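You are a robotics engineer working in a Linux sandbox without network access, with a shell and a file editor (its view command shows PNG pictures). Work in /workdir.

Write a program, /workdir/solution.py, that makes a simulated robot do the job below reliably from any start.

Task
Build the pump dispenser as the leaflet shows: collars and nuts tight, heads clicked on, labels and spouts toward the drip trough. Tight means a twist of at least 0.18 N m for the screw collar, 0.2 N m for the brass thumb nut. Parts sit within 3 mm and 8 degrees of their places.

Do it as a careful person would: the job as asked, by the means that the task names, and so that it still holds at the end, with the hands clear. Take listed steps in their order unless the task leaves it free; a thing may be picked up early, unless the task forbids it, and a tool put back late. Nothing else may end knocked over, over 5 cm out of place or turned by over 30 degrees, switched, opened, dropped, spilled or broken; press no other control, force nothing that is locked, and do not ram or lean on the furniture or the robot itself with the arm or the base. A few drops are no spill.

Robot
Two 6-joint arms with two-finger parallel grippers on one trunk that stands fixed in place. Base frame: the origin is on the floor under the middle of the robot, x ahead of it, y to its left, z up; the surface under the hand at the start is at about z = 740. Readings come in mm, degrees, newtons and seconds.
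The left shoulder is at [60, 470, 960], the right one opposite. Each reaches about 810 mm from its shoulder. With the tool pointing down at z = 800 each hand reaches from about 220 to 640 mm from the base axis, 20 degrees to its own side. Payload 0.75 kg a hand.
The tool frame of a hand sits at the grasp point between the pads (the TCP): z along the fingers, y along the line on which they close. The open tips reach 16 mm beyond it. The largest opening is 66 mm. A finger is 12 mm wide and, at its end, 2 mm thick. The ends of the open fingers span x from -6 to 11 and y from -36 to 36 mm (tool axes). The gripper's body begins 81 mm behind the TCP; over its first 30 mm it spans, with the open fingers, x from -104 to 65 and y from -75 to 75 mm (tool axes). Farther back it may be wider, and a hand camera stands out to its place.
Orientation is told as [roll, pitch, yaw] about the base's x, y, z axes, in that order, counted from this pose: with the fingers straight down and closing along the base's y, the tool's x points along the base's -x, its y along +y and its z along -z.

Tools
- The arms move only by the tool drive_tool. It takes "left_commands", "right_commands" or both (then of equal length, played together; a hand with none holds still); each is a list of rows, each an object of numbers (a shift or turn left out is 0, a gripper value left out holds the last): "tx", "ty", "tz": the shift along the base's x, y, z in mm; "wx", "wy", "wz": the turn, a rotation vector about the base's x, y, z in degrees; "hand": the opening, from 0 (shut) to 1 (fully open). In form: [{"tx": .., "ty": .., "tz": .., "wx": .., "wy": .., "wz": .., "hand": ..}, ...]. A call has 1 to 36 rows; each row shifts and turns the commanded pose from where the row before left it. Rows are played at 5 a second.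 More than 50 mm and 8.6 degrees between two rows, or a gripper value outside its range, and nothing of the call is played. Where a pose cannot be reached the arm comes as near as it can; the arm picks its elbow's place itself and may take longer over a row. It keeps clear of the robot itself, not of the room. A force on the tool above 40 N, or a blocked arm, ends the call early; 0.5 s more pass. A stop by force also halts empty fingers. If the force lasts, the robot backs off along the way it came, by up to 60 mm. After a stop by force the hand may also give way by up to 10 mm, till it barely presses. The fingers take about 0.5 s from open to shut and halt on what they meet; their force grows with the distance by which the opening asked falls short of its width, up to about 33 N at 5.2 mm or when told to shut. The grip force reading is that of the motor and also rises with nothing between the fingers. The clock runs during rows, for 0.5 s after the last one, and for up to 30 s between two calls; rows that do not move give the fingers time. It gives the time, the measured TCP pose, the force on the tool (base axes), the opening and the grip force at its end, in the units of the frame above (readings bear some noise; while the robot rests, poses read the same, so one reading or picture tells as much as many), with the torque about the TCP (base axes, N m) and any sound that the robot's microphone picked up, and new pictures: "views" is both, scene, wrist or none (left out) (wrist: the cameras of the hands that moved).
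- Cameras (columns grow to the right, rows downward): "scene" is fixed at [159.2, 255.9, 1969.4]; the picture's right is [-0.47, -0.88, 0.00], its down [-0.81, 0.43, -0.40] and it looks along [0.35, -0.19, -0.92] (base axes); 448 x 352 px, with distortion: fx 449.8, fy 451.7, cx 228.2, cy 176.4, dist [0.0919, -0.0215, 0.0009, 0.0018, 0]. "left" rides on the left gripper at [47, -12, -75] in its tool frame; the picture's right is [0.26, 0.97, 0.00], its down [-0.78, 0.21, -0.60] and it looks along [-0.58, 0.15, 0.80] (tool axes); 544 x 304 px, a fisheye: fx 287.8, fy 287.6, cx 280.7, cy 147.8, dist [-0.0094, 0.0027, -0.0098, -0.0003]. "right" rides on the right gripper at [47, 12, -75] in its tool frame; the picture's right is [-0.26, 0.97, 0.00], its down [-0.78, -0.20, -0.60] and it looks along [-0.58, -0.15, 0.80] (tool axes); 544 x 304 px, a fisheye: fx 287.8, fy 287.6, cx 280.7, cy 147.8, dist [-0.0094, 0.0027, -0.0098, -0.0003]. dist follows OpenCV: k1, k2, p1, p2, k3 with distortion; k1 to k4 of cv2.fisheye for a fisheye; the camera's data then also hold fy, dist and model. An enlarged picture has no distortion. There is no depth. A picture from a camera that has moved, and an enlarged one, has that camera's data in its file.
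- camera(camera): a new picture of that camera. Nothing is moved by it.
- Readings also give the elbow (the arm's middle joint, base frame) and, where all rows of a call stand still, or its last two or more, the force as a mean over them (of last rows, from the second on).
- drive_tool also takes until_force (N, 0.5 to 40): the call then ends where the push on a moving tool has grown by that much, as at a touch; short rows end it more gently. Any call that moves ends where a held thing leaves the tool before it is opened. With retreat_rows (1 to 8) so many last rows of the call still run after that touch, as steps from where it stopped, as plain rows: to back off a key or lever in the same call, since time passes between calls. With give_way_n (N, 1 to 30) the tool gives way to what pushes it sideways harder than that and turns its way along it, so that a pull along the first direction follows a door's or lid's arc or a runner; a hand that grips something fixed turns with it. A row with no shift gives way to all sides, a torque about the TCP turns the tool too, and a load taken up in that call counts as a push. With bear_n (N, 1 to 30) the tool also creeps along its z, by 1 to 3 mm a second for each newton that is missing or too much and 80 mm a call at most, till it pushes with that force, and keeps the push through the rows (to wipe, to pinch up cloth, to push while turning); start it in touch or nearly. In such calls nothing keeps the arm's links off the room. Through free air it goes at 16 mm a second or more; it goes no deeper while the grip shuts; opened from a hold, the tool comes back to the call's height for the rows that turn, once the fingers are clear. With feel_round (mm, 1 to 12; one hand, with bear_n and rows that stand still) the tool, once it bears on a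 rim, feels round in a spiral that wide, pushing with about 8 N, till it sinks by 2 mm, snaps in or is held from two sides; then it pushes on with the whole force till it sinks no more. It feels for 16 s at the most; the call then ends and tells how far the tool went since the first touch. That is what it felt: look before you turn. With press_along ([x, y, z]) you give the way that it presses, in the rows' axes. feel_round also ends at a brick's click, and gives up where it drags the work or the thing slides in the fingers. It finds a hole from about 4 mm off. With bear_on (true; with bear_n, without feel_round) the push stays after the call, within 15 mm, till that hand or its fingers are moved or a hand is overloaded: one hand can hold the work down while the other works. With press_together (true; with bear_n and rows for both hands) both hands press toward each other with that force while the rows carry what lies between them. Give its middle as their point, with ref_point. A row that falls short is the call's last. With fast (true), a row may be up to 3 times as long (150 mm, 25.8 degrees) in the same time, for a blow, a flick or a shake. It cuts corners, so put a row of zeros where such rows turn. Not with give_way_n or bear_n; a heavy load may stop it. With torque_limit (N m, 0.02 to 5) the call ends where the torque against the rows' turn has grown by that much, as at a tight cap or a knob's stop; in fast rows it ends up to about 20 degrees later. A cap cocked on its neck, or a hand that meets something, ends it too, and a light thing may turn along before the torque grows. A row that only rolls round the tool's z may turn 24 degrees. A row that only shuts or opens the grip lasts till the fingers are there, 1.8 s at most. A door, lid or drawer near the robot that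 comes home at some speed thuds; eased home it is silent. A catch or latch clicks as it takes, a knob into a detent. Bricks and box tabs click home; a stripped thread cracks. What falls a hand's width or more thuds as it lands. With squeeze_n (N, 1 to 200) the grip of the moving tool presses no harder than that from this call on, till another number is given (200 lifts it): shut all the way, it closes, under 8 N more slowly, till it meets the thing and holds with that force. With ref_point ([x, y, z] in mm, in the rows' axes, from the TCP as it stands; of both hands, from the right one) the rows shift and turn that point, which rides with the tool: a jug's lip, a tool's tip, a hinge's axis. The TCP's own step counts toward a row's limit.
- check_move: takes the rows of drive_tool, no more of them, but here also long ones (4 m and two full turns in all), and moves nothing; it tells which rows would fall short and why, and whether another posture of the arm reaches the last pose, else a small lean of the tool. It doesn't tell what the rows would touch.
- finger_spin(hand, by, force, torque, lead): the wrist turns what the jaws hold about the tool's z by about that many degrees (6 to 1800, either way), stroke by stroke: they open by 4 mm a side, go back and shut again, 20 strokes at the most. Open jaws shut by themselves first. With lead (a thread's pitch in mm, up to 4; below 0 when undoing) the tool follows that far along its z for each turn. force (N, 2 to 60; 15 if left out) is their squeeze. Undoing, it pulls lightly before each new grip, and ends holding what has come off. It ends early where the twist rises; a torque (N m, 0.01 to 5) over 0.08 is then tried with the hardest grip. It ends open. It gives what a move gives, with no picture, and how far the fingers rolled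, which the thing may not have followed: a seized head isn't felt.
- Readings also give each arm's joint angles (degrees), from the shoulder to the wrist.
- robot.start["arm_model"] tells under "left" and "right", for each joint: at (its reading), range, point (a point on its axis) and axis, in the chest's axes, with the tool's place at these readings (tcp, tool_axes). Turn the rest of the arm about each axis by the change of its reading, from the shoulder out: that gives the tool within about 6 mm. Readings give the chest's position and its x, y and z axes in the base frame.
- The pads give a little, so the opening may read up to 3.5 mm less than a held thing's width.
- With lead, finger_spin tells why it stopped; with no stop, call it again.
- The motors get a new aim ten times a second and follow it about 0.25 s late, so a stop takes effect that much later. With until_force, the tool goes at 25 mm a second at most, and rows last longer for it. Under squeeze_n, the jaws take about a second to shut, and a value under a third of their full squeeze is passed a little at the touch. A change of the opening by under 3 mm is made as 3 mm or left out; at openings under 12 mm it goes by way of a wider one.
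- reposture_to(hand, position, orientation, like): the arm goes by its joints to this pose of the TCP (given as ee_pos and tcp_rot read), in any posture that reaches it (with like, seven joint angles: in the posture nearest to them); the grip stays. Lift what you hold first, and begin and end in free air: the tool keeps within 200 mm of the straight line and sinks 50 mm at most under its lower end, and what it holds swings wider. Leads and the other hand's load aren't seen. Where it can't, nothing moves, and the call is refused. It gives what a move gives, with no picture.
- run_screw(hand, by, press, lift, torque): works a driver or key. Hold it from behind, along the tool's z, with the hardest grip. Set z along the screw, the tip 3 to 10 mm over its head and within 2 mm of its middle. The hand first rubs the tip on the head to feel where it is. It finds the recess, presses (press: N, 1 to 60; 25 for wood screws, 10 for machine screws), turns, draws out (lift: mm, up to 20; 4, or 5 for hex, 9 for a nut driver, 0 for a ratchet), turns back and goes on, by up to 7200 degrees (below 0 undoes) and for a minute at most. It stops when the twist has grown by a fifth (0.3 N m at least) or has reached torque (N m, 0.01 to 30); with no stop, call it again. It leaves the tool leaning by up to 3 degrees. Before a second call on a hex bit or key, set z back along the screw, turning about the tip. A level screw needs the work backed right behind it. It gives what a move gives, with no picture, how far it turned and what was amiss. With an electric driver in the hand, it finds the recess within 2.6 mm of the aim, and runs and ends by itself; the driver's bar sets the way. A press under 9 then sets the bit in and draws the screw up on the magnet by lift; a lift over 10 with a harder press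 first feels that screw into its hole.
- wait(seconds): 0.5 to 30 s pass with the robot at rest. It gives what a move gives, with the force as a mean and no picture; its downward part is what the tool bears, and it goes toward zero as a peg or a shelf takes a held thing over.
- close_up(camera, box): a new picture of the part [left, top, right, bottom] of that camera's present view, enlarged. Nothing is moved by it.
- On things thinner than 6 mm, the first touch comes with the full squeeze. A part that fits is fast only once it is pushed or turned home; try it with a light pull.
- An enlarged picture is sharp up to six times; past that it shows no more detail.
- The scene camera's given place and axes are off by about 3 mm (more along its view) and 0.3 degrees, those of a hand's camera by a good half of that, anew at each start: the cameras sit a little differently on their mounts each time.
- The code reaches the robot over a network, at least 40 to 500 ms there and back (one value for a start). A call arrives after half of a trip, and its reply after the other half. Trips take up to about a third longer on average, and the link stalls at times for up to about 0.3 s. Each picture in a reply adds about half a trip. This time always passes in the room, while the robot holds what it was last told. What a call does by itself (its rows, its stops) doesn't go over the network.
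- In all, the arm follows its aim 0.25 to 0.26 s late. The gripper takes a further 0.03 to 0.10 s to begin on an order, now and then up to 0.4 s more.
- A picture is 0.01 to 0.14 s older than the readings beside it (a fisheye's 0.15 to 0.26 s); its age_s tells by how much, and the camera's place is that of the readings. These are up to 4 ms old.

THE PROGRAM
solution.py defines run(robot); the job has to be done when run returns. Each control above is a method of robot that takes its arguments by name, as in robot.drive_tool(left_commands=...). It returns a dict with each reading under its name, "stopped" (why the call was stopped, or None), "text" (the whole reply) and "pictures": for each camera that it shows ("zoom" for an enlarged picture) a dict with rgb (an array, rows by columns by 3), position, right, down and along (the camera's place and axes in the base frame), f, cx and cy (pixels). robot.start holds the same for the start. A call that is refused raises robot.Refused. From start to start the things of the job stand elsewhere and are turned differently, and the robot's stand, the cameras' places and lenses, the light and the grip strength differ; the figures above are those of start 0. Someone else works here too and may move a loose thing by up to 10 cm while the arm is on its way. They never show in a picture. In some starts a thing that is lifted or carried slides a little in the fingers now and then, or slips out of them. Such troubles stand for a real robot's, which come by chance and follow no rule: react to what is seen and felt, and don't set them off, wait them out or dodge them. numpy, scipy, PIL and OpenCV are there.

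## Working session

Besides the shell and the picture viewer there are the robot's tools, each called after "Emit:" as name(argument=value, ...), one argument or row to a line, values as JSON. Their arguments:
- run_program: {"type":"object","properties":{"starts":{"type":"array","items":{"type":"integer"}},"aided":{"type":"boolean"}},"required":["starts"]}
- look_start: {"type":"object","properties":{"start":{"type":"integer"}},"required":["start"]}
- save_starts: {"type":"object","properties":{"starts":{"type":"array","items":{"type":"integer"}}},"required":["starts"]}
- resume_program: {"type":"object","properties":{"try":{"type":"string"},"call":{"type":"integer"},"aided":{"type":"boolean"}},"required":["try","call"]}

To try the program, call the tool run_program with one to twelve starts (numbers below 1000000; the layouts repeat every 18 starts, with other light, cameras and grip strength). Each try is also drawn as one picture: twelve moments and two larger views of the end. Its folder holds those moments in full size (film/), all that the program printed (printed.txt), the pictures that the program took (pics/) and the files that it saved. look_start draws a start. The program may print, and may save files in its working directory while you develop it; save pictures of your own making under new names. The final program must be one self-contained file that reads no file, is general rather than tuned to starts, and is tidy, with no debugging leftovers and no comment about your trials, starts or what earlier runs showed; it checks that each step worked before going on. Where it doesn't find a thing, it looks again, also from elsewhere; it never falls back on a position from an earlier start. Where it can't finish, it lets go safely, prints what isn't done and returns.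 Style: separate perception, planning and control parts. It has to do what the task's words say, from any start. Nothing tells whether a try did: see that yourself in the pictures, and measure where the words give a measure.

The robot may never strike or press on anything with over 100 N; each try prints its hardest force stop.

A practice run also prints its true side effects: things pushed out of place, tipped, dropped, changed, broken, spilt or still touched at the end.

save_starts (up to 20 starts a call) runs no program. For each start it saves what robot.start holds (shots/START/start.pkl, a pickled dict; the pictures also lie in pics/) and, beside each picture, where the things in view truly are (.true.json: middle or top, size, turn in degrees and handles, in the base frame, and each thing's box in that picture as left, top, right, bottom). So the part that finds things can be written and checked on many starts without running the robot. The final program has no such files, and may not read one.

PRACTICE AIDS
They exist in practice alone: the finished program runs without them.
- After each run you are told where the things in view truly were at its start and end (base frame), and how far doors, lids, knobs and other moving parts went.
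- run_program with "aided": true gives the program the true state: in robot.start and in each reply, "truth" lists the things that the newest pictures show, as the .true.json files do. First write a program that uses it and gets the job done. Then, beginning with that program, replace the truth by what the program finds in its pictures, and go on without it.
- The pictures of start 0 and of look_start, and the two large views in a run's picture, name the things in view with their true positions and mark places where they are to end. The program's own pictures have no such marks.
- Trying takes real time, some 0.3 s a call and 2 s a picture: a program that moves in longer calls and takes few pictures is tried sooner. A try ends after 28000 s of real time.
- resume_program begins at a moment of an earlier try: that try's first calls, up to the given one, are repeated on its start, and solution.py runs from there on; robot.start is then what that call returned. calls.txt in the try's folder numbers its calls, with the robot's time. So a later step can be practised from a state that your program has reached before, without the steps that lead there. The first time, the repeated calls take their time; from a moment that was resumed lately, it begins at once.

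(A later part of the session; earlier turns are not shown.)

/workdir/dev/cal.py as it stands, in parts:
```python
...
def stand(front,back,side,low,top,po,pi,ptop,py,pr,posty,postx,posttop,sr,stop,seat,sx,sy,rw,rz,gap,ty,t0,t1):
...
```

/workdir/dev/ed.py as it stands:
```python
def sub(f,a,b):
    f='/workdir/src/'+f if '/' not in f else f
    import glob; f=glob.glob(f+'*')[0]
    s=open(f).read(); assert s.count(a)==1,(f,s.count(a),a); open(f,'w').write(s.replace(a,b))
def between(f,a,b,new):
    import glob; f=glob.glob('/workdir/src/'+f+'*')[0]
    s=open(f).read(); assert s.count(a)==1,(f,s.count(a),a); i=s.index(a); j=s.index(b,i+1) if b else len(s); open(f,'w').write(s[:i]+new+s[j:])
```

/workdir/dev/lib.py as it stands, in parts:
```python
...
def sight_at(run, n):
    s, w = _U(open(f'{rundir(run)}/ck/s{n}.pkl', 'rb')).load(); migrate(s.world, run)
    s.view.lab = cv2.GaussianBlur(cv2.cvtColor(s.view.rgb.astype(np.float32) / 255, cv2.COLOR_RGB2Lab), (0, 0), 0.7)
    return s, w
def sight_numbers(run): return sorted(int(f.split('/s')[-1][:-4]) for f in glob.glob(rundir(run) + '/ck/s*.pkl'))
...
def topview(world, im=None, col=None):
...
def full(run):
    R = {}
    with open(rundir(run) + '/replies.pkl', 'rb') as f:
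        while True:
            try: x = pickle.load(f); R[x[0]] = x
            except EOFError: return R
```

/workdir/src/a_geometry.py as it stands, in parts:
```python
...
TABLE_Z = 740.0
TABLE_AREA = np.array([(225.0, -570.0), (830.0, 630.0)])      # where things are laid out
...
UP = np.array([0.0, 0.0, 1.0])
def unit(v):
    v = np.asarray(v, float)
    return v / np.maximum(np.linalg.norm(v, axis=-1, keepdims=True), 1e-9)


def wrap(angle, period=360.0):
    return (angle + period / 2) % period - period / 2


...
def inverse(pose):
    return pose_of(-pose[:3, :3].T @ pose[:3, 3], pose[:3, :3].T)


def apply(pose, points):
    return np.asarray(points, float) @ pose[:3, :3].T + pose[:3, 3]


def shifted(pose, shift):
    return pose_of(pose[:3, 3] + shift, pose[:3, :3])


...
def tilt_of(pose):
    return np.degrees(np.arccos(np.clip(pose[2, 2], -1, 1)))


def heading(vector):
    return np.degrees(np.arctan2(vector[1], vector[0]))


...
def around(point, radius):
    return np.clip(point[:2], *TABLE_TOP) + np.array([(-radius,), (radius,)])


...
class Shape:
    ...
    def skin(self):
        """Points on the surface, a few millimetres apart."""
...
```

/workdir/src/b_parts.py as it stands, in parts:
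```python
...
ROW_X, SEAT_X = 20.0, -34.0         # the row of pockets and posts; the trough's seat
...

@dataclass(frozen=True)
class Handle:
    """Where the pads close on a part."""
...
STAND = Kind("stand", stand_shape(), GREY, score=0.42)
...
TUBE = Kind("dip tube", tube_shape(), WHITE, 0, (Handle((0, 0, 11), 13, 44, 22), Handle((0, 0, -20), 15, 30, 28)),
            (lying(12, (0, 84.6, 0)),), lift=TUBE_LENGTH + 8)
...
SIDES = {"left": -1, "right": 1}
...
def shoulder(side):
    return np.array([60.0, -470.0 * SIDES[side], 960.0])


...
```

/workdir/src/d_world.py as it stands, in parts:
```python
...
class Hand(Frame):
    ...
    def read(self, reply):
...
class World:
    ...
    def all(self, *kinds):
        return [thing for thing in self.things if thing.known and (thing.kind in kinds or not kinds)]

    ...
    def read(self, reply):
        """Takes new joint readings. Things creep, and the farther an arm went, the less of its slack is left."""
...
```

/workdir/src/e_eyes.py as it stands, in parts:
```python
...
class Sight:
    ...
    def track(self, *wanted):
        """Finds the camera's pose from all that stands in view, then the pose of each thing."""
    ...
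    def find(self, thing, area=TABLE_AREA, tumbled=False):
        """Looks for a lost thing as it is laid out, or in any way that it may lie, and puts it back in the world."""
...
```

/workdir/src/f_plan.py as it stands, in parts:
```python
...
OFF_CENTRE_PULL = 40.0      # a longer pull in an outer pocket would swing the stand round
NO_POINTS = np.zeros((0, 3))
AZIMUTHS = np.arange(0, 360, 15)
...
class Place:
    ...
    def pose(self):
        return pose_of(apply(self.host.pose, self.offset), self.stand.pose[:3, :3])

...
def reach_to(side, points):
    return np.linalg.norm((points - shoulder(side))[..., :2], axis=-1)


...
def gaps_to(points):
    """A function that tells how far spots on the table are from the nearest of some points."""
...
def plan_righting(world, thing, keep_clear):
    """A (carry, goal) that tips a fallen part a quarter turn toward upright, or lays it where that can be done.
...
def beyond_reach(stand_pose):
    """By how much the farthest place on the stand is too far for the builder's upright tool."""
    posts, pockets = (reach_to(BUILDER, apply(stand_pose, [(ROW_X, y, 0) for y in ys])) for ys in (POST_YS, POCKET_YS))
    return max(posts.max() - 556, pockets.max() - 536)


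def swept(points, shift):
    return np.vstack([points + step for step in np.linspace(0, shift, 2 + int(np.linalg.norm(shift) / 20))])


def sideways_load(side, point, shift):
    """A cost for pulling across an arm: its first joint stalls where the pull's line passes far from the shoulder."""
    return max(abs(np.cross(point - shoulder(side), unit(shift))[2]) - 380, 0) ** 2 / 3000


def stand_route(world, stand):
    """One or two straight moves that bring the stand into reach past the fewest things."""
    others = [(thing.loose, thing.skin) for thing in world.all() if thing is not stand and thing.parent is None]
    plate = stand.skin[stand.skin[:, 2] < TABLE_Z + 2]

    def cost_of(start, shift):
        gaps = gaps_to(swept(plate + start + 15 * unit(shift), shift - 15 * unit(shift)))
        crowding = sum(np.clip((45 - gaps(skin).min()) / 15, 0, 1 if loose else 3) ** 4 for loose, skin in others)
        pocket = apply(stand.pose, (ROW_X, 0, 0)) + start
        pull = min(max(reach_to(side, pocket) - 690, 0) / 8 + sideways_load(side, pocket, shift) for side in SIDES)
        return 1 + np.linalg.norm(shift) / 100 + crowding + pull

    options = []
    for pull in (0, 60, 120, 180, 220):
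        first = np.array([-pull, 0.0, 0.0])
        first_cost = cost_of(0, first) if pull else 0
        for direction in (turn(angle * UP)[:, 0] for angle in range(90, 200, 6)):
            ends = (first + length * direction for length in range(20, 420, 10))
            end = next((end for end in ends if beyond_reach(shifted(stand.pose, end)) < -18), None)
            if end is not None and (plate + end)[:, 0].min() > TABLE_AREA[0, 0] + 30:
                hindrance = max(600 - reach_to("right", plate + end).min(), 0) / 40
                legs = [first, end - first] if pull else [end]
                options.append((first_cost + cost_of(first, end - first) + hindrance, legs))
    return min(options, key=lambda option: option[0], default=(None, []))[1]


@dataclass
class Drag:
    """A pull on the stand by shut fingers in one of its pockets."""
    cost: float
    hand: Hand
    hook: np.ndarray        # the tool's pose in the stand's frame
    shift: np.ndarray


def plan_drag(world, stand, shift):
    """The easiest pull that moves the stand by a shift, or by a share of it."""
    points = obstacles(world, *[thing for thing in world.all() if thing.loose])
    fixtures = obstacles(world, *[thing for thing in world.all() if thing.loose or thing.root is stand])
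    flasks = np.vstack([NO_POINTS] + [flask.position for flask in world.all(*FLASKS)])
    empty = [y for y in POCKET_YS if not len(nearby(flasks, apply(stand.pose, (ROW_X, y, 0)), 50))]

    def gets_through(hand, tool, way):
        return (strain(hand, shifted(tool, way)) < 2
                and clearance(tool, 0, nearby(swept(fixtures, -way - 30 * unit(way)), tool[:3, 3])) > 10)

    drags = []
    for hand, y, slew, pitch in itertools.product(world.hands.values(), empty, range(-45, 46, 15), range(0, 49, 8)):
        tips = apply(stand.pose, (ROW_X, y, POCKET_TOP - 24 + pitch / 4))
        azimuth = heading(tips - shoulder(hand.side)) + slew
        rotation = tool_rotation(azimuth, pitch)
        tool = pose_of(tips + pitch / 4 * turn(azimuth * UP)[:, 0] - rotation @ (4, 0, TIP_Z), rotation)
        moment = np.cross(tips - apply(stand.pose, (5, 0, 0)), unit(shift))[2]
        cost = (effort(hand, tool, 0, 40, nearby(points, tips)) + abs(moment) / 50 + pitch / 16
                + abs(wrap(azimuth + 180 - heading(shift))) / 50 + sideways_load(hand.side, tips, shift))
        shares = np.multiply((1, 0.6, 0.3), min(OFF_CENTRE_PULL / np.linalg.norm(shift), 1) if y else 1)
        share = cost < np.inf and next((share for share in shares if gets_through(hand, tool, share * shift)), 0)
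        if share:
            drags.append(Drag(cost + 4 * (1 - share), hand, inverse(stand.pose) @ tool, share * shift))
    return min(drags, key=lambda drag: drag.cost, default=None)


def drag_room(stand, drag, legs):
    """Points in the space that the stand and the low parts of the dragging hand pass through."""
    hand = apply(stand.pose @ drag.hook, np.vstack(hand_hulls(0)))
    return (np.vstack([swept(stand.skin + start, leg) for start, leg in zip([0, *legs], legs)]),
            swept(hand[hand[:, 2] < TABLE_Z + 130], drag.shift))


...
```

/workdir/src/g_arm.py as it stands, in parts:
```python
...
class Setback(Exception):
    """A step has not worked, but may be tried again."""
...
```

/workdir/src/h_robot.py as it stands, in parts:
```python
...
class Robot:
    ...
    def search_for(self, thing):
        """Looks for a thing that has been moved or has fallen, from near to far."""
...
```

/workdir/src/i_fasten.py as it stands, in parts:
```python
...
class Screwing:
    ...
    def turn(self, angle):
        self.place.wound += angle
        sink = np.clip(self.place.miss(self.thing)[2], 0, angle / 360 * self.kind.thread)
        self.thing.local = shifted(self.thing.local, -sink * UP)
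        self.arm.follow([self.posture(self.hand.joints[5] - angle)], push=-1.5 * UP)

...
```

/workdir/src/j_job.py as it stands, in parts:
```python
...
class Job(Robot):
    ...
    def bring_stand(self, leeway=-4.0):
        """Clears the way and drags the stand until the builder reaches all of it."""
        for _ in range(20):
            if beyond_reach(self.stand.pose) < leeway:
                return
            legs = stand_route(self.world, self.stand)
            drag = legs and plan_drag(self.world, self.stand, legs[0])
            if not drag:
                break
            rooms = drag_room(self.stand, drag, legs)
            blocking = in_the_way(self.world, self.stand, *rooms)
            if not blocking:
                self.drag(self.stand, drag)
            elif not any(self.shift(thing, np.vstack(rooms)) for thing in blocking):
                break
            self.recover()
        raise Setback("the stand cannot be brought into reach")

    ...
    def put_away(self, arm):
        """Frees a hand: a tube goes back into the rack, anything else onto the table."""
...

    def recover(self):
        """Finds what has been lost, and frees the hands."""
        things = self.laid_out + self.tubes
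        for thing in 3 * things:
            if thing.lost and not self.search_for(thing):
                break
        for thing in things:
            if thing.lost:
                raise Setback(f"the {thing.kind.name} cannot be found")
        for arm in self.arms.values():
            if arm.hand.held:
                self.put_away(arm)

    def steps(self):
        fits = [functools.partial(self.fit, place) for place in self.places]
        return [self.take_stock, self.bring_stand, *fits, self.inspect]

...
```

```bash
cd /workdir && cat > /tmp/e.py <<'EOF'
exec(open('/workdir/dev/ed.py').read())
between('f','def sideways_load(','@dataclass\nclass Drag','''def sideways_load(side, point, shift):
    """A cost for pulling across an arm: its first joint stalls where the pull's line passes far from the shoulder."""
    arm = abs(np.cross(point - shoulder(side), unit(shift))[2])
    return max(arm - 380, 0) ** 2 / 3000 + 50 * (arm > 500)


def stand_routes(world, stand):
    """Some (cost, legs): one or two straight moves that bring the stand into reach past few things."""
    others = [(thing.loose, thing.skin) for thing in world.all() if thing is not stand and thing.parent is None]
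    plate = stand.skin[stand.skin[:, 2] < TABLE_Z + 2]

    def cost_of(start, shift):
        gaps = gaps_to(swept(plate + start + 15 * unit(shift), shift - 15 * unit(shift)))
        crowding = sum(np.clip((45 - gaps(skin).min()) / 15, 0, 1 if loose else 3) ** 4 for loose, skin in others)
        pocket = apply(stand.pose, (ROW_X, 0, 0)) + start
        pull = min(max(reach_to(side, pocket) - 690, 0) / 8 + sideways_load(side, pocket, shift) for side in SIDES)
        return 1 + np.linalg.norm(shift) / 100 + crowding + pull

    routes = []
    for pull in (0, 60, 120, 180, 220):
        first, options = np.array([-pull, 0.0, 0.0]), []
        first_cost = cost_of(0, first) if pull else 0
        for direction in (turn(angle * UP)[:, 0] for angle in range(90, 200, 6)):
            ends = (first + length * direction for length in range(20, 420, 10))
            end = next((end for end in ends if beyond_reach(shifted(stand.pose, end)) < -18), None)
            if end is not None and (plate + end)[:, 0].min() > TABLE_AREA[0, 0] + 30:
                hindrance = max(600 - reach_to("right", plate + end).min(), 0) / 40
                legs = [first, end - first] if pull else [end]
                options.append((first_cost + cost_of(first, end - first) + hindrance, legs))
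        routes += sorted(options, key=lambda option: option[0])[:1]
    return sorted(routes, key=lambda route: route[0])


''')
sub('f','''    shift: np.ndarray


def plan_drag(world, stand, shift):
    """The easiest pull that moves the stand by a shift, or by a share of it."""
''','''    shift: np.ndarray
    legs: list              # the whole route that it begins


def drags_along(world, stand, legs):
    """The pulls that move the stand along the first leg of a route, or along a share of it."""
    shift = legs[0]
''')
sub('f','''            drags.append(Drag(cost + 4 * (1 - share), hand, inverse(stand.pose) @ tool, share * shift))
    return min(drags, key=lambda drag: drag.cost, default=None)


def drag_room(stand, drag, legs):
''','''            drags.append(Drag(cost + 4 * (1 - share), hand, inverse(stand.pose) @ tool, share * shift, legs))
    return drags


def plan_drag(world, stand):
    """The easiest pull along the best route that an arm can begin without stalling."""
    drags = []
    for _, legs in stand_routes(world, stand):
        drags += drags_along(world, stand, legs)
        if any(drag.cost < 50 for drag in drags):
            break
    return min(drags, key=lambda drag: drag.cost, default=None)


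def drag_room(stand, drag):
''')
sub('f','''for start, leg in zip([0, *legs], legs)]),''','''for start, leg in zip([0, *drag.legs], drag.legs)]),''')
sub('j','''            legs = stand_route(self.world, self.stand)
            drag = legs and plan_drag(self.world, self.stand, legs[0])
''','''            drag = plan_drag(self.world, self.stand)
''')
sub('j','drag_room(self.stand, drag, legs)','drag_room(self.stand, drag)')
between('j','    def recover(self):','    def steps(self):','''    def find_lost(self):
        things = self.laid_out + self.tubes
        for thing in 3 * things:
            if thing.lost and not self.search_for(thing):
                break
        for thing in things:
            if thing.lost:
                raise Setback(f"the {thing.kind.name} cannot be found")

    def recover(self):
        """Finds what has been lost, and frees the hands."""
        self.find_lost()
        for arm in self.arms.values():
            if arm.hand.held:
                self.put_away(arm)
                self.find_lost()

''')
EOF
python /tmp/e.py && dev/fkd; dev/ev 034_start61 0 200 | grep "DRAG\|  stand\|SETBACK\|  >" | head -30
```

```text
 0 DRAG left c4.9 y-3 t24 [-115. 199.] L:trou(5.2) sim 172s 
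 1 DRAG left c7.4 y-0 t40 [-107. 78.] DRAG left c2.0 y-0 t0 [-41. 57.] L:trou(5.2) sim 178s 
 2 DRAG left c2.6 y-3 t8 [-111. 100.] L:trou(5.1) sim 111s 
 3 DRAG left c4.2 y-1 t24 [-141. 127.] L:trou(5.2) sim 134s 
 4 DRAG left c6.4 y-1 t40 [-118. 162.] L:trou(5.2) sim 137s 
 5 DRAG left c4.7 y-3 t24 [-48. 225.] L:trou(5.2) sim 113s 
 6 DRAG left c5.0 y-3 t24 [-147. 163.] L:trou(5.3) sim 161s 
 7 R:head(3.6 t24) x275 x265 DRAG right c5.0 y1 t32 [-220. 0.] DRAG left c4.3 y-3 t24 [ 0. 220.] L:trou(5.2) sim 267s 
 8 DRAG left c9.8 y-2 t40 [-39. 68.] DRAG left c3.4 y-0 t16 [-94. 129.] ! ['dip tube 0.3'] L:trou(3.2 t26) L:trou(5.2) sim 168s 
 9 DRAG left c2.9 y-3 t16 [-127. 141.] L:trou(5.1) sim 114s 
 10 DRAG left c4.2 y-0 t32 [-183. 81.] L:trou(5.2) sim 139s 
 11 x315 DRAG left c4.5 y-0 t32 [-120. 0.] x295 DRAG left c2.2 y-1 t0 [-50. 87.] L:trou(5.3) sim 214s 
 12 DRAG left c9.2 y-1 t40 [-104. 116.] DRAG left c2.0 y-4 t8 [-53. 73.] L:trou(5.1) sim 193s 
 13 DRAG left c6.2 y-0 t32 [-129. 178.] L:trou(5.1) sim 133s 
 14 DRAG left c3.3 y-0 t24 [-146. 65.] L:trou(5.2) sim 118s 
 15 DRAG left c4.3 y-0 t32 [-120. 0.] DRAG left c2.0 y-4 t8 [-25. 117.] sim 156s 
 16 DRAG left c3.1 y-3 t16 [-69. 155.] L:trou(5.4) sim 144s 
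 17 DRAG left c3.9 y-3 t16 [-90. 156.] L:trou(5.4) sim 137s 
  44    68 SETBACK the body wash flask slipped out of the fingers
  90   141 SETBACK the conditioner flask slipped out of the fingers
 107   169 SETBACK the fingers missed the conditioner flask
 153   248 DRAG right [611.4 -95.6 739.9] -14 [-180.    0.    0.] tilt 32 y 2
 161   267   stand [433.4 -99.9 739.8] -15 218
 161   267 DRAG right [433.4 -99.9 739.8] -15 [-8.5 80.6  0. ] tilt 0 y 1
 165   277   > drive_tool  stopped in row 8 (right hand): the force on the tool passed its limit at 40 N (the readings are fr
 165   277 SETBACK the right arm stopped: stopped in row 8 (right hand): the force on the tool passed its limit at 40 N (the 
 184   307 DRAG right [ 433.3 -100.1  739.9] -15 [ 0. 87.  0.] tilt 8 y 1
 193   325   > drive_tool  stopped in row 6 (right hand): the force on the tool passed its limit at 45 N (the readings are fr
 193   325 SETBACK the right arm stopped: stopped in row 6 (right hand): the force on the tool passed its limit at 45 N (the 
 199   335 DRAG left [440.8 -82.9 739.9] -15 [-16.3 155.1   0. ] tilt 32 y -2
```

```bash
cd /workdir && cat dev/lib.py && ls runs/034_start61/ck | tr '\n' ' ' | cut -c1-1500
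```

```text
import sys,json,glob,pickle,time,os
for _f in sorted(glob.glob('/workdir/src/[a-y]_*.py')): exec(compile(open(_f).read(),_f,'exec'))
sys.path.insert(0,'/workdir/dev'); from montage import montage
np.set_printoptions(suppress=True,linewidth=200,precision=2)
def load(f):
    d=json.load(open(f.replace('.png','.json'))); d['rgb']=cv2.imread(f)[...,::-1]; return View(d)
def overlay(sight,s=1,things=None):
    v=sight.view; im=cv2.resize(v.rgb[...,::-1],None,fx=s,fy=s,interpolation=cv2.INTER_CUBIC)
    h=cv2.resize(v.hidden.astype(np.uint8),im.shape[1::-1])>0; im[h,0]=np.minimum(im[h,0].astype(int)+50,255)
    for t in things or sight.world.all():
        seen=outline(v,sight.camera.pose,[t.body],sight.screens(t)); q=sight.quality.get(t)
        c=(255,255,0) if q is None else (0,255,0) if q>.5 else (0,0,255)
        for p in seen.pixels: cv2.circle(im,tuple(np.round(((p+.5)*s-.5)*16).astype(int)),8,c,-1,cv2.LINE_AA,4)
    return im
def truth(s):
    th={}
    for c in ('scene','left','right'):
        for t in json.load(open(f'/workdir/shots/{s%18}/pics/000_{c}.true.json'))['things']: th[(t['name'],tuple(t['centre']))]=t
    out=[]
    for t in th.values():
        P=upright(*t['centre'][:2],t['foot_top_z'][0],t['yaw']+90)
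        if 'head' in t['name']: P=P@pose_of((18.5,0,0))
        out.append((t['name'],P))
    return out

_G = {k: v for k, v in globals().items() if isinstance(v, Kind) or isinstance(v, type) and v.__module__ == Kind.__module__}
class _U(pickle.Unpickler):
    def persistent_load(s, k): return None if k == 'robot' else _G[k]
def rundir(run): return sorted(glob.glob(f'/workdir/runs/{run}*'))[-1]
def migrate(world, run):
    if int(run[:3]) > 26: return
    st = [t for t in world.things if t.kind is STAND][0]; st.local = st.local @ pose_of((3, 0, 0))
    for t in world.things:
        if t.parent is st: t.local = pose_of((-3, 0, 0)) @ t.local
        if t.handle and not hasattr(t.handle, 'release'): t.handle = t.kind.handles[0]
def sight_at(run, n):
    s, w = _U(open(f'{rundir(run)}/ck/s{n}.pkl', 'rb')).load(); migrate(s.world, run)
    s.view.lab = cv2.GaussianBlur(cv2.cvtColor(s.view.rgb.astype(np.float32) / 255, cv2.COLOR_RGB2Lab), (0, 0), 0.7)
    return s, w
def sight_numbers(run): return sorted(int(f.split('/s')[-1][:-4]) for f in glob.glob(rundir(run) + '/ck/s*.pkl'))
def replies(run):
    R = {}
    with open(rundir(run) + '/replies.pkl', 'rb') as f:
        while True:
            try: x = pickle.load(f); R[x[0]] = x[3]
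            except EOFError: return R
def topview(world, im=None, col=None):
    im = np.full((330, 640, 3), 255, np.uint8) if im is None else im
    P = lambda p: (int((650 - p[1]) / 2), int((850 - p[0]) / 2))
    for h in SIDES:
        for r in (540, 700): cv2.circle(im, P(shoulder(h)), r // 2, (200, 220, 200), 1)
    cv2.rectangle(im, P(TABLE_AREA[0]), P(TABLE_AREA[1]), (180, 180, 180))
    for t in world.all():
        for p in t.skin: cv2.circle(im, P(p), 0, col or {SHAMPOO: (0, 120, 255), BODY_WASH: (0, 150, 0), NUT: (0, 180, 220), STAND: (200, 0, 0), BAR: (0, 0, 200)}.get(t.kind, (0, 0, 0)), 1)
    return im
def replay(run, a, b, each):
    """re-tracks the recorded pictures from checkpoint a to call b"""
    job, first, name, args = _U(open(f'{rundir(run)}/ck/{a}.pkl', 'rb')).load(); R = replies(run); ns = set(sight_numbers(run)); migrate(job.world, run)
    for p, q in zip(job.places, leaflet_places(job.stand)): p.offset, p.rims, p.proud = q.offset, q.rims, q.proud
    for n in range(a + 1, b + 1):
        if n in ns:
            s, w = sight_at(run, n); w = [job.world.things[s.world.things.index(t)] for t in w]
            s2 = Sight(job.world, s.view, job.world.frames[s.world.frames.index(s.camera)]); each(n, s2, w, job, args)
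        elif 'left_ee_pos' in R[n]: job.world.read(R[n])
def full(run):
    R = {}
    with open(rundir(run) + '/replies.pkl', 'rb') as f:
        while True:
            try: x = pickle.load(f); R[x[0]] = x
            except EOFError: return R
0.pkl 1042.pkl 1051.pkl 1058.pkl 1069.pkl 1085.pkl 1092.pkl 1101.pkl 1126.pkl 1133.pkl 18.pkl 193.pkl 221.pkl 232.pkl 241.pkl 251.pkl 262.pkl 279.pkl 285.pkl 318.pkl 328.pkl 334.pkl 345.pkl 355.pkl 361.pkl 372.pkl 389.pkl 392.pkl 401.pkl 418.pkl 421.pkl 430.pkl 44.pkl 447.pkl 450.pkl 495.pkl 514.pkl 544.pkl 553.pkl 570.pkl 601.pkl 612.pkl 631.pkl 641.pkl 653.pkl 681.pkl 711.pkl 727.pkl 730.pkl 750.pkl 764.pkl 798.pkl 814.pkl 881.pkl 890.pkl 90.pkl 920.pkl 995.pkl s100.pkl s1000.pkl s1002.pkl s1004.pkl s1008.pkl s1012.pkl s1015.pkl s1017.pkl s1019.pkl s102.pkl s1021.pkl s1025.pkl s1029.pkl s1034.pkl s1036.pkl s1038.pkl s104.pkl s1040.pkl s1044.pkl s1046.pkl s1048.pkl s1050.pkl s1058.pkl s1061.pkl s1063.pkl s1065.pkl s1067.pkl s1071.pkl s1073.pkl s1075.pkl s1077.pkl s1080.pkl s1082.pkl s1084.pkl s1092.pkl s1095.pkl s1097.pkl s1099.pkl s110.pkl s1103.pkl s1105.pkl s1107.pkl s1109.pkl s1112.pkl s1115.pkl s1117.pkl s1119.pkl s112.pkl s1122.pkl s1125.pkl s1133.pkl s1136.pkl s114.pkl s118.pkl s122.pkl s126.pkl s128.pkl s13.pkl s130.pkl s134.pkl s138.pkl s141.pkl s143.pkl s145.pkl s149.pkl s15.pkl s153.pkl s156.pkl s161.pkl s163.pkl s172.pkl s174.pkl s176.pkl s18.pkl s180.pkl s184.pkl s189.pkl s191.pkl s198.pkl s202.pkl s207.pkl s209.pkl s21.pkl s214.pkl s216.pkl s221.pkl s224.pkl s226.pkl s228.pkl s23.pkl s230.pkl s234.pkl s236.pkl s238.pkl s240.pkl s246.pkl s249.pkl s25.pkl s251.pkl s253.pkl s256.pkl s258.pkl s260.pkl s264.pkl s266.pkl s268.pkl s270.pkl s273.pkl s275.pkl s277.pkl s
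```

```bash
cd /workdir && cat > /tmp/t.py <<'EOF'
exec(open('/workdir/dev/lib.py').read())
for n in (153,161):
    s,w=sight_at('034_start61',n); W=s.world; st=W.all(STAND)[0]
    t=time.time(); R=stand_routes(W,st); print(st.position,[(round(c,1),[l[:2].round() for l in legs]) for c,legs in R],time.time()-t)
    for c,legs in R:
        d=min(drags_along(W,st,legs),key=lambda d:d.cost,default=None); print(' ',d and (round(d.cost,1),d.hand.side,d.shift))
    print(time.time()-t)
cv2.imwrite('view/a.png',cv2.resize(topview(W),None,fx=1.5,fy=1.5))
EOF
rm -f view/a.png; python /tmp/t.py
```

```text
[611.36 -95.68 739.9 ] [(np.float64(7.6), [array([-180.,    0.]), array([-28., 269.])]), (np.float64(9.4), [array([-220.,    0.]), array([  0., 250.])]), (np.float64(11.2), [array([-120.,    0.]), array([-87., 266.])]), (np.float64(18.4), [array([-60.,   0.]), array([-176.,  243.])]), (np.float64(46.0), [array([-253.,  228.])])] 0.15312576293945312
  (np.float64(5.3), 'right', array([-180.,    0.,    0.]))
  (np.float64(5.3), 'right', array([-220.,    0.,    0.]))
  (np.float64(5.3), 'right', array([-120.,    0.,    0.]))
  (np.float64(5.3), 'right', array([-60.,   0.,   0.]))
  (np.float64(76.1), 'right', array([-29.73,  26.77,   0.  ]))
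1.146749496459961
[ 441.5  -100.11  739.82] [(np.float64(5.5), [array([  0., 300.])]), (np.float64(7.4), [array([-60.,   0.]), array([  0., 250.])])] 0.08892416954040527
  (np.float64(6.8), 'right', array([ 0., 90.,  0.]))
  (np.float64(1.5), 'right', array([-60.,   0.,   0.]))
0.7477900981903076
```

```bash
cd /workdir && dev/lg 034_start61 158 200 260 | grep -v "look\|find" | head -40; cat > /tmp/t.py <<'EOF'
exec(open('/workdir/dev/lib.py').read())
F=full('034_start61')
for n in (163,164,165,191,192,193):
    r=F[n][3]
    if 'right_ee_pos' in r: print(n,F[n][1],r['right_ee_pos'],r['right_tcp_rot'],r['right_ft_force'],r['right_torque'],r['right_joint angles'])
print(F[165][3]['text'][:900])
print(F[165][2]['right_commands'][:9])
EOF
python /tmp/t.py
```

```text
 158   264   move r 190 touch err [ 9.3 -3.8  5.4  2.1  1.1 -3.8] [19.0, 4.0, 3.3] tw -0.09
 159   265   move r 22 touch err [ 0.7  0.8 -1.1  0.  -0.  -0.2] [-4.3, -3.6, 2.7] tw -0.07
 160   267   move r 53 err [ 2.3 -0.8 -0.9 -0.1  0.3 -0.4]  
 161   267   stand [433.4 -99.9 739.8] -15 218
 161   267 DRAG right [433.4 -99.9 739.8] -15 [-8.5 80.6  0. ] tilt 0 y 1
 162   272   move r 21 err [ 1.1 -0.3 -0.5 -0.2 -0.4  0.2]  
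 164   275   move r 56 err [-0.7  0.4 -0.1  0.1 -0.   0.1]  
 165   277   > drive_tool  stopped in row 8 (right hand): the force on the tool passed its limit at 40 N (the readings are from after the stop); the commanded pose is now the measured one
 165   277 SETBACK the right arm stopped: stopped in row 8 (right hand): the force on the tool passed its limit at 40 N (the readings are from after the stop); the commanded pose is now the measured one
 165   277 PICK left body [436. 361. 740.] cost 0.2 tilt 0
 166   281   move r 166 err [ 4.9  3.3 16.4  1.2 -1.4 -0.6]  
 168   285   move r 411 err [ 0.2 -0.1  2.9 -0.2 -0.2 -0.3]  
 169   287   move r 5 err [ 1.6 -0.6 -1.7  0.2  0.3  0.2]  
 170   289   move l 211 err [-0.6  2.  -8.4  0.4  1.  -0.1]  
 171   291   move l 6 err [-1.7  0.5 -2.6  0.3  0.7 -0.2]  
 173   293   move l 21 err [-0.4  1.  -3.   0.3  0.4  0.2]  
 175   295   move l 13 err [-0.7  0.2 -1.8  0.2  0.4  0.2]  
 177   296   opening 0 200 22.7 25.1
 178   298   move l 25 err [-0.7 -0.1 -0.3  0.   0.2  0. ]  
 179   301   move l 41 err [-0.1  0.5 -1.3  0.1  0.1 -0.1]  
 181   303   move l 17 touch err [ 0.4 -0.1  1.6  0.1  0.  -0.1] [1.2, 1.2, 8.1] tw -0.14
 182   305   opening 31 31.0 0.0
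 183   307   move l 28 err [-0.7  0.3  0.4  0.  -0.2 -0.1]  
 184   307 SETDOWN [425.  400.2] 
 184   307 DRAG right [ 433.3 -100.1  739.9] -15 [ 0. 87.  0.] tilt 8 y 1
 185   311   move l 188 err [-3.5  0.1 -0.5 -0.3 -0.4 -0.5]  
 186   312   move l 3 err [-2.  -0.8 -2.2 -0.1  0.3 -0.1]  
 187   316   move r 391 err [-0.2  0.8  1.7  0.3  0.2 -0. ]  
 188   318   move r 96 err [ 0.1  0.1 -0.4 -0.3  0.   0.2]  
 190   320   move r 10 err [ 1.5 -0.4  1.2  0.3 -0.3 -0.4]  
 192   323   move r 55 err [ 0.7  0.6  0.9  0.4 -0.2  0.1]  
 193   325   > drive_tool  stopped in row 6 (right hand): the force on the tool passed its limit at 45 N (the readings are from after the stop); the commanded pose is now the measured one
 193   325 SETBACK the right arm stopped: stopped in row 6 (right hand): the force on the tool passed its limit at 45 N (the readings are from after the stop); the commanded pose is now the measured one
 193   325 RECOVER ck ['colla']
 194   327   move r 161 err [ 2.5 -1.9 13.7  2.1  0.1  0.8]  
 196   333   move r 619 err [-0.4  0.3  2.6 -0.3 -0.   0.1]  
 197   335   move r 6 err [ 1.1 -0.3 -2.9  0.4  0.2 -0.2]  
 199   335 DRAG left [440.8 -82.9 739.9] -15 [-16.3 155.1   0. ] tilt 32 y -2
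 200   340   move l 551 err [-6.  -0.2  3.7 -0.3  0.1  0. ]  
164 drive_tool [451.5, -111.6, 779.1] [2.7, 4.7, -0.3] [0.5, 2.3, 2.5] [-0.11, 0.05, -0.08] [40.6, 49.6, 0.0, 66.4, 5.6, 66.0, 38.5]
165 drive_tool [447.2, -91.6, 779.9] [2.8, 7.7, -3.4] [6.7, 5.3, -1.0] [-0.01, 0.05, 0.07] [41.6, 53.1, 0.0, 59.4, 7.9, 71.2, 42.3]
192 drive_tool [456.6, -105.0, 780.7] [1.7, -3.4, -0.7] [-5.7, -4.9, 1.4] [-0.01, 0.05, -0.1] [43.0, 47.3, 0.0, 70.5, -1.3, 58.6, 44.3]
193 drive_tool [452.2, -81.1, 780.8] [1.2, -1.7, -3.8] [0.4, -4.7, 8.7] [0.0, -0.06, -0.11] [45.0, 51.2, 0.0, 62.7, -0.5, 64.1, 48.9]
time: 277.4
left_ee_pos: [359.4, 469.6, 1040.2]
left_tcp_rot: [0.0, -0.3, -2.3]
left_ft_force: [-2.5, 0.4, -1.8]
left_torque: [0.04, -0.11, -0.01]
left_width: 64.1
left_gripper_force: 0.1
left_joint angles: [0.1, -11.3, 0.0, 106.2, 0.0, 84.8, -2.3]
left_elbow: [60.0, 470.0, 1266.1]
right_ee_pos: [447.2, -91.6, 779.9]
right_tcp_rot: [2.8, 7.7, -3.4]
right_ft_force: [6.7, 5.3, -1.0]
right_torque: [-0.01, 0.05, 0.07]
right_width: 0.0
right_gripper_force: 0.0
right_joint angles: [41.6, 53.1, 0.0, 59.4, 7.9, 71.2, 42.3]
right_elbow: [265.9, -287.0, 1091.9]
right joints allow a turn about the tool's z of: [130.0, -210.0]
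chest position: [-0.3, -0.0, 959.9]
chest axes: [[1.0, 0.0001, 0.0001], [-0.0001, 1.0, 0.0001], [-0.0001, -0.0001, 1.0]]
stops so far: 1, the hardest at 40 N
stopped in row 8 (right hand): the force on the tool passed its limit at 40 N (the readings are from after the stop); t
[{'tx': 0.9665, 'ty': 5.921, 'tz': 5.5379, 'wx': 0.5392, 'wy': -0.747, 'wz': -0.0156}, {'tx': -16.1924, 'ty': 18.4422, 'tz': -2.5721, 'wx': 1.5261, 'wy': 1.4179, 'wz': 0.725}, {'tx': -16.1924, 'ty': 18.4422, 'tz': -2.5721, 'wx': 1.5261, 'wy': 1.4179, 'wz': 0.725}, {'tx': -0.9155, 'ty': 4.7187, 'tz': 0.1342, 'wx': -0.0001, 'wy': 0.0503, 'wz': 0.0984}, {'tx': -2.1805, 'ty': 11.0876, 'tz': 0.3202, 'wx': -0.002, 'wy': 0.1187, 'wz': 0.2455}, {'tx': -1.9771, 'ty': 10.2031, 'tz': 0.3001, 'wx': -0.0015, 'wy': 0.108, 'wz': 0.2475}, {'tx': -1.8489, 'ty': 9.4281, 'tz': 0.2788, 'wx': -0.0021, 'wy': 0.0978, 'wz': 0.2489}, {'tx': -1.7219, 'ty': 8.6857, 'tz': 0.2572, 'wx': -0.0026, 'wy': 0.0879, 'wz': 0.2501}, {'tx': -1.6062, 'ty': 7.9785, 'tz': 0.2352, 'wx': -0.0034, 'wy': 0.0783, 'wz': 0.251}]
```

View /workdir/view/a.png

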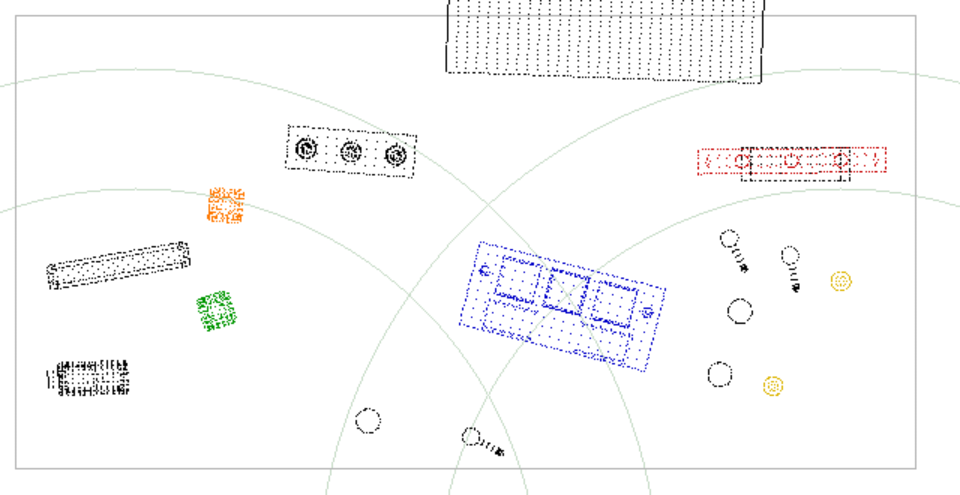

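```bash
cd /workdir && cat > /tmp/e.py <<'EOF'
exec(open('/workdir/dev/ed.py').read())
between('f','def sideways_load(','def stand_routes','''def sideways_load(side, point, shift):
    """A cost for not pulling toward the shoulder: in other directions the arm stalls or the stand jams."""
    askew = abs(wrap(heading(shift) - heading(shoulder(side) - point)))
    return max(askew - 35, 0) ** 2 / 40 if askew < 55 else STALLING + askew / 10


''')
sub('f','drag.cost < 50','drag.cost < STALLING')
sub('f','NO_POINTS = np','STALLING = 50.0             # the cost of a pull that is likely to fail\nNO_POINTS = np')
EOF
python /tmp/e.py; cat > /tmp/t.py <<'EOF'
exec(open('/workdir/dev/lib.py').read())
for n in (153,161):
    s,w=sight_at('034_start61',n); W=s.world; st=W.all(STAND)[0]
    t=time.time(); R=stand_routes(W,st); print(st.position,[(round(c,1),[l[:2].round() for l in legs]) for c,legs in R],time.time()-t)
    for c,legs in R:
        d=min(drags_along(W,st,legs),key=lambda d:d.cost,default=None); print(' ',d and (round(d.cost,1),d.hand.side,d.shift))
    print(time.time()-t)
EOF
python /tmp/t.py; dev/fkd
```

```text
[611.36 -95.68 739.9 ] [(np.float64(7.6), [array([-180.,    0.]), array([-28., 269.])]), (np.float64(9.4), [array([-220.,    0.]), array([  0., 250.])]), (np.float64(11.2), [array([-120.,    0.]), array([-87., 266.])]), (np.float64(18.4), [array([-60.,   0.]), array([-176.,  243.])]), (np.float64(46.0), [array([-253.,  228.])])] 0.14185523986816406
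  (np.float64(5.3), 'right', array([-180.,    0.,    0.]))
  (np.float64(5.3), 'right', array([-220.,    0.,    0.]))
  (np.float64(5.3), 'right', array([-120.,    0.,    0.]))
  (np.float64(5.3), 'right', array([-60.,   0.,   0.]))
  (np.float64(65.1), 'right', array([-252.67,  227.5 ,    0.  ]))
1.1273558139801025
[ 441.5  -100.11  739.82] [(np.float64(6.1), [array([-54., 254.])]), (np.float64(8.7), [array([-60.,   0.]), array([  0., 250.])])] 0.0932302474975586
  (np.float64(10.1), 'left', array([-16.22,  76.3 ,   0.  ]))
  (np.float64(2.8), 'right', array([-60.,   0.,   0.]))
0.8349888324737549

 0 DRAG left c4.9 y-3 t24 [-115. 199.] L:trou(5.2) sim 172s 
 1 DRAG left c7.4 y-0 t40 [-107. 78.] DRAG left c2.0 y-0 t0 [-41. 57.] L:trou(5.2) sim 178s 
 2 DRAG left c2.6 y-3 t8 [-111. 100.] L:trou(5.1) sim 111s 
 3 DRAG left c4.2 y-1 t24 [-141. 127.] L:trou(5.2) sim 134s 
 4 DRAG left c6.4 y-1 t40 [-118. 162.] L:trou(5.2) sim 137s 
 5 DRAG left c4.7 y-3 t24 [-48. 225.] L:trou(5.2) sim 113s 
 6 DRAG left c5.0 y-3 t24 [-147. 163.] L:trou(5.3) sim 161s 
 7 R:head(3.6 t24) x275 x265 DRAG right c5.0 y1 t32 [-220. 0.] DRAG left c4.3 y-3 t24 [ 0. 220.] L:trou(5.2) sim 267s 
 8 DRAG left c9.8 y-2 t40 [-39. 68.] DRAG left c3.4 y-0 t16 [-94. 129.] ! ['dip tube 0.3'] L:trou(3.2 t26) L:trou(5.2) sim 168s 
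 9 DRAG left c2.9 y-3 t16 [-127. 141.] L:trou(5.1) sim 114s 
 10 DRAG left c4.2 y-0 t32 [-183. 81.] L:trou(5.2) sim 139s 
 11 x315 DRAG left c4.5 y-0 t32 [-120. 0.] x295 DRAG left c2.2 y-1 t0 [-50. 87.] L:trou(5.3) sim 214s 
 12 DRAG left c9.2 y-1 t40 [-104. 116.] DRAG left c2.0 y-4 t8 [-53. 73.] L:trou(5.1) sim 193s 
 13 DRAG left c6.2 y-0 t32 [-129. 178.] L:trou(5.1) sim 133s 
 14 DRAG left c3.3 y-0 t24 [-146. 65.] L:trou(5.2) sim 118s 
 15 DRAG left c4.3 y-0 t32 [-120. 0.] DRAG left c2.0 y-4 t8 [-25. 117.] sim 156s 
 16 DRAG left c3.1 y-3 t16 [-69. 155.] L:trou(5.4) sim 144s 
 17 DRAG left c3.9 y-3 t16 [-90. 156.] L:trou(5.4) sim 137s 
```

```bash
cd /workdir; ls runs/034_start54/ck | grep -v s | sort -n | tail -3; cat > /tmp/t.py <<'EOF'
exec(open('/workdir/dev/lib.py').read())
n=sight_numbers('034_start54')[-1]; s,w=sight_at('034_start54',n); W=s.world
tb=[t for t in W.things if t.kind is TUBE and (t.lost or t.parent is None)][0]
print(n,tb.lost,s.track().find(tb,around(np.array([470,163.]),150),True),tb.position,tilt_of(tb.pose),heading(tb.pose[:3,2]))
t=time.time(); p=plan_righting(W,tb,NO_POINTS); print(time.time()-t, p and (p[0].cost,p[0].hand.side,p[0].handle,p[1][:3,3]))
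cv2.imwrite('view/a.png',cv2.resize(topview(W)[80:260,150:400],None,fx=3,fy=3))
EOF
rm -f view/a.png; python /tmp/t.py; dev/ev 034_start60 0 9999 | grep -B14 -A6 "does not sit right"
```

```text
234.pkl
243.pkl
245.pkl
267 True True [459.29 187.35 752.  ] 84.59927149502798 119.58428863770973
0.0622868537902832 None
 927  2018   find head 0.79 [ 469. -196.  763.] -99 180
 927  2018 PICK right head [ 469. -196.  763.] cost 3.4 tilt 156
 944  2056 SETDOWN [368.4 -87.6] LOST
 944  2056 RECOVER ck ['head']
 947  2064   find head 0.83 [391. -66. 751.] -120 90
 948  2064   find head False [391. -66. 751.] -120 90
 948  2064 PICK right head [ 470. -282.  740.] cost 1.7 tilt 0
 963  2095 SETDOWN [267.8  29.1] 
 963  2095 PICK left head [392. -66. 752.] cost 4.9 tilt 66
 982  2144 SETDOWN [416.3 391.4] 
 982  2144 PICK left head [416. 391. 740.] cost 0.8 tilt 0
 993  2168 INSERT head ck
1000  2182 FINISH head ck [0.2 0.  6.7]
1004  2189   > drive_tool  heard: snap
1011  2200 SETBACK the pump head does not sit right
1020  2218 FINISH head ck [ 1.1  0.1 -0.8]
1023  2223 DONE head [ 1.   0.3 -0.8  1.6 -4.2 -0.2]
1023  2223 PICK left head [316. -29. 740.] cost 0.9 tilt 0
1034  2246 INSERT head ck
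1087  2331 FINISH head ck [ 0.4 -0.   6.4]
1090  2336   > drive_tool  heard: snap
```

```bash
cd /workdir && dev/lg 034_start60 1000 1090 170 | grep -v "move\|opening" | head -90
```

```text
1000  2182   miss [ 1.1  0.1  6.7 -0.2 -0.2  0.2] 
1000  2182 FINISH head ck [0.2 0.  6.7]
1004  2189   > drive_tool  heard: snap
1008  2194   look 0.9s  head 0.90 d7.2/7.6 stand 0.79 d0.2/0.1 | tro88 rac92 sha73 bod73 con58 bar66 lea96 nut64 col67 hea90
1008  2194   miss [ 0.5  0.2 -0.4  0.8 -2.  -7. ] 
1011  2200   look 1.2s  head 0.89 d1.5/1.4 stand 0.71 d0.5/0.2 | rac79 sha87 bod74 con47 bar91 lea96 tub67 tub67 nut67 nut77 col50 col64 col72
1011  2200   miss [ 1.1  0.2 -1.3  1.  -3.3 -7.7] 
1011  2200 SETBACK the pump head does not sit right
1011  2200   miss [ -47.4 -255.2 -147.5   -0.1   -0.2   -6.3] 
1011  2200   miss [ 1.1  0.2 -1.3  1.  -3.3 -7.7] 
1011  2200   miss [ 1.1  0.2 -1.3  1.  -3.3 -7.7] 
1011  2200   miss [ 1.1  0.2 -1.3  1.  -3.3 -7.7] 
1014  2207   look 0.8s  head 0.91 d0.4/0.7 | sta81 tro90 rac84 sha70 bod70 con61 bar75 lea97 nut77 col62 hea89
1016  2211   look 0.2s  head 0.89 d0.4/0.1 | sta80 tro88 rac81 sha68 bod75 con64 bar93 lea98 nut66 hea90
1018  2214   look 0.2s  head 0.90 d0.4/0.0 | sta80 tro87 rac80 sha67 con61 bar90 lea98 nut66 hea91 hea90
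1019  2216   miss [ 1.1  0.1 -0.8  1.2 -3.9 -7.7] 
1020  2218 FINISH head ck [ 1.1  0.1 -0.8]
1023  2223   look 0.9s  head 0.89 d0.5/0.7 stand 0.79 d0.2/0.0 | tro90 rac91 sha66 bod75 con60 bar93 lea97 nut64 col65 hea90
1023  2223   miss [ 1.   0.3 -0.8  1.6 -4.2 -0.2] 
1023  2223   miss [ 1.   0.3 -0.8  1.6 -4.2 -0.2] 
1023  2223 DONE head [ 1.   0.3 -0.8  1.6 -4.2 -0.2]
1023  2223 STEP 16 ck
1023  2223   miss [ -58.4 -189.9 -147.2   -0.1   -0.2   -6.2] 
1023  2223   miss [-9.9 65.7 -0.5  1.6 -4.2 -0.2] 
1023  2223   miss [-106.3 -131.2 -147.2   -0.2   -0.1  -79.1] 
1023  2223 PICK left head [316. -29. 740.] cost 0.9 tilt 0
1026  2232   look 0.4s  head 0.87 d0.7/0.3 | sta53 hea92
1028  2235   look 0.0s  head 0.84 d0.3/0.2 | sta61 hea90
1030  2238   look 0.1s  head 0.74 d0.2/0.1 | sta61 hea89
1032  2241   look 0.0s  head 0.76 d0.2/0.1 | sta62 hea89
1034  2246 INSERT head ck
1036  2249   look 0.7s  head 0.90 d0.7/0.4 stand 0.80 d0.5/0.2 tube 0.65 d0.6/0.2 | rac79 sha61 bar77 lea95 tub65 nut78 nut69 hea87
1037  2254   miss [-1.1 -1.1 17.3 -0.1 -0.2 -0.2] 
1038  2254   look 0.3s  head 0.89 d0.0/0.1 stand 0.76 d0.2/0.0 tube 0.53 d0.2/0.1 | rac80 sha60 con64 bar93 lea93 tub60 tub63 nut75 nut73 col57 col43 hea84
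1040  2256   look 0.3s  head 0.88 d0.0/0.1 stand 0.75 d0.2/0.1 tube 0.51 d0.1/0.1 | rac77 sha64 con69 bar92 lea93 tub65 tub66 nut78 nut73 col61 col39 hea84
1042  2259   look 0.3s  head 0.88 d0.0/0.0 stand 0.75 d0.7/0.1 tube 0.63 d0.4/0.1 | rac80 sha66 con51 bar93 lea91 tub59 tub67 nut78 nut74 col52 col34 hea86
1042  2259   miss [-1.   0.3 15.5  0.2  0.3 -0. ] 
1043  2262   miss [ 2.  -2.1  9.9 -0.4 -0.3  0.1] 
1044  2264   miss [ 2.1 -0.7 17.6 -0.2 -0.4  0.1] 
1045  2264   look 0.3s  head 0.91 d0.1/0.0 stand 0.76 d0.5/0.1 tube 0.53 d0.4/0.1 | rac79 sha67 bar90 lea93 tub59 tub62 nut78 nut74 col52 hea86
1047  2267   look 0.3s  head 0.89 d0.0/0.0 stand 0.75 d0.1/0.0 tube 0.59 d0.1/0.0 | rac79 sha68 con61 bar93 lea93 tub61 tub65 nut75 nut73 col55 col31 hea83
1047  2267   miss [-0.3  0.4 15.3  0.1 -0.1  0. ] 
1048  2271   miss [ 1.6 -0.6  9.1 -0.2 -0.5  0.1] 
1049  2272   miss [ 1.3 -0.2 15.8  0.1 -0.   0.1] 
1050  2272   look 0.3s  head 0.88 d0.0/0.1 stand 0.77 d0.2/0.0 tube 0.64 d0.1/0.0 | rac81 sha69 bar92 lea94 tub62 tub64 nut77 nut76 col46 hea85
1052  2275   look 0.2s  head 0.89 d0.0/0.1 stand 0.76 d0.2/0.0 tube 0.64 d0.2/0.0 | rac80 sha71 bar92 lea93 tub63 tub63 nut77 nut76 col44 hea83
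1052  2275   miss [ 1.1 -0.  16.5  0.1  0.1  0.1] 
1053  2278   miss [ 2.2 -1.1  9.  -0.4 -0.4  0.2] 
1054  2280   miss [ 0.7  0.2 15.5 -0.3 -0.3  0.1] 
1055  2280   look 0.3s  head 0.90 d0.0/0.1 stand 0.74 d0.3/0.0 tube 0.57 d0.2/0.1 | rac80 sha69 con59 bar93 lea94 tub64 tub65 nut79 nut77 col56 hea86
1057  2283   look 0.3s  head 0.89 d0.0/0.1 stand 0.78 d0.3/0.0 tube 0.66 d0.2/0.1 | rac81 sha74 con61 bar92 lea94 tub61 tub65 nut78 nut76 col60 hea85
1059  2286   look 0.3s  head 0.90 d0.0/0.1 stand 0.75 d0.5/0.1 tube 0.58 d0.5/0.1 | rac79 sha71 con60 bar94 lea93 tub65 tub65 nut77 nut73 col60 hea85
1059  2286   miss [ 0.6 -1.2 16.3  0.1  0.   0.1] 
1060  2289   miss [ 2.6 -2.8  9.9 -0.5 -0.5  0.1] 
1061  2291   miss [ 0.7 -1.2 16.2 -0.2 -0.2  0.1] 
1062  2291   look 0.3s  head 0.91 d0.0/0.1 stand 0.77 d0.3/0.0 tube 0.58 d0.2/0.1 | rac80 sha76 con56 bar94 lea94 tub62 tub63 nut77 nut76 col61 hea82
1064  2293   look 0.3s  head 0.89 d0.0/0.0 stand 0.74 d0.2/0.0 tube 0.59 d0.1/0.1 | rac82 sha75 con67 bar93 lea94 tub59 tub65 nut78 nut74 col57 hea82
1066  2296   look 0.3s  head 0.90 d0.0/0.0 stand 0.77 d0.1/0.0 tube 0.59 d0.1/0.1 | rac80 sha77 con67 bar93 lea94 tub59 tub66 nut76 nut73 col61 hea86
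1066  2296   miss [ 0.7 -1.4 15.7 -0.4 -0.1  0.1] 
1067  2299   miss [ 2.5 -2.2  9.6 -0.5 -0.8 -0.1] 
1068  2301   miss [ 0.7 -0.9 15.1 -0.2 -0.4 -0.1] 
1069  2301   look 0.3s  head 0.89 d0.0/0.1 stand 0.76 d0.3/0.0 tube 0.60 d0.2/0.1 | rac80 sha78 con61 bar94 lea93 tub65 tub65 nut79 nut72 col58 hea86
1069  2301   miss [ 0.4 -0.9 15.1 -0.2 -0.3 -0.1] 
1070  2304   miss [ 1.5 -1.7  9.4 -0.5 -0.6 -0.2] 
1071  2306   miss [ 1.   0.8 14.5 -0.1 -0.1  0. ] 
1072  2306   look 0.2s  head 0.90 d0.0/0.1 stand 0.77 d0.2/0.0 tube 0.55 d0.2/0.0 | rac78 sha76 bar94 lea94 tub64 tub64 nut79 nut75 col60 hea83
1072  2306   miss [ 0.9  0.9 14.6 -0.1  0.   0. ] 
1073  2310   miss [ 2.7 -1.3  8.8 -0.6 -0.4 -0. ] 
1074  2312   miss [-1.6 -1.7 15.2 -0.1 -0.2  0.1] 
1075  2312   look 0.3s  head 0.86 d0.0/0.2 stand 0.75 d0.1/0.1 tube 0.67 d0.1/0.1 | rac80 sha76 con59 bar94 lea94 tub62 tub68 nut77 nut76 col52 col54 hea83
1077  2314   look 0.3s  head 0.85 d0.1/0.2 stand 0.74 d0.3/0.1 tube 0.58 d0.2/0.1 | rac81 sha76 con63 bar94 lea93 tub60 tub64 nut78 nut74 col66 col43 hea82
1079  2317   look 0.3s  head 0.87 d0.0/0.1 stand 0.77 d0.2/0.0 tube 0.63 d0.2/0.0 | rac80 sha77 con61 bar95 lea94 tub64 tub63 nut76 nut78 col64 col50 hea81
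1079  2317   miss [-0.7 -0.7 15.5  0.   0.1 -0.3] 
1080  2320   miss [ 1.8 -3.6  9.5 -0.8 -0.7 -0. ] 
1081  2322   miss [ 1.2  2.  14.2 -0.1 -0.2 -0.1] 
1082  2322   look 0.2s  head 0.89 d0.0/0.1 stand 0.72 d0.0/0.0 tube 0.59 d0.1/0.0 | rac83 sha78 bar92 lea94 tub65 tub68 nut73 nut76 col56 hea82
1084  2325   look 0.3s  head 0.89 d0.0/0.1 stand 0.72 d0.3/0.0 tube 0.64 d0.2/0.0 | rac79 sha77 bar93 lea93 tub66 tub63 nut79 nut78 col61 hea83
1086  2328   look 0.2s  head 0.88 d0.0/0.1 stand 0.73 d0.0/0.0 tube 0.64 d0.0/0.0 | rac77 sha78 bar94 lea93 tub71 tub66 nut78 nut78 col63 hea84
1086  2328   miss [ 0.8  1.3 15.7 -0.3  0.   0.1] 
1087  2331   miss [ 1.8 -0.1  6.3 -0.3 -0.5 -0.2] 
1087  2331 FINISH head ck [ 0.4 -0.   6.4]
1090  2336   > drive_tool  heard: snap
```

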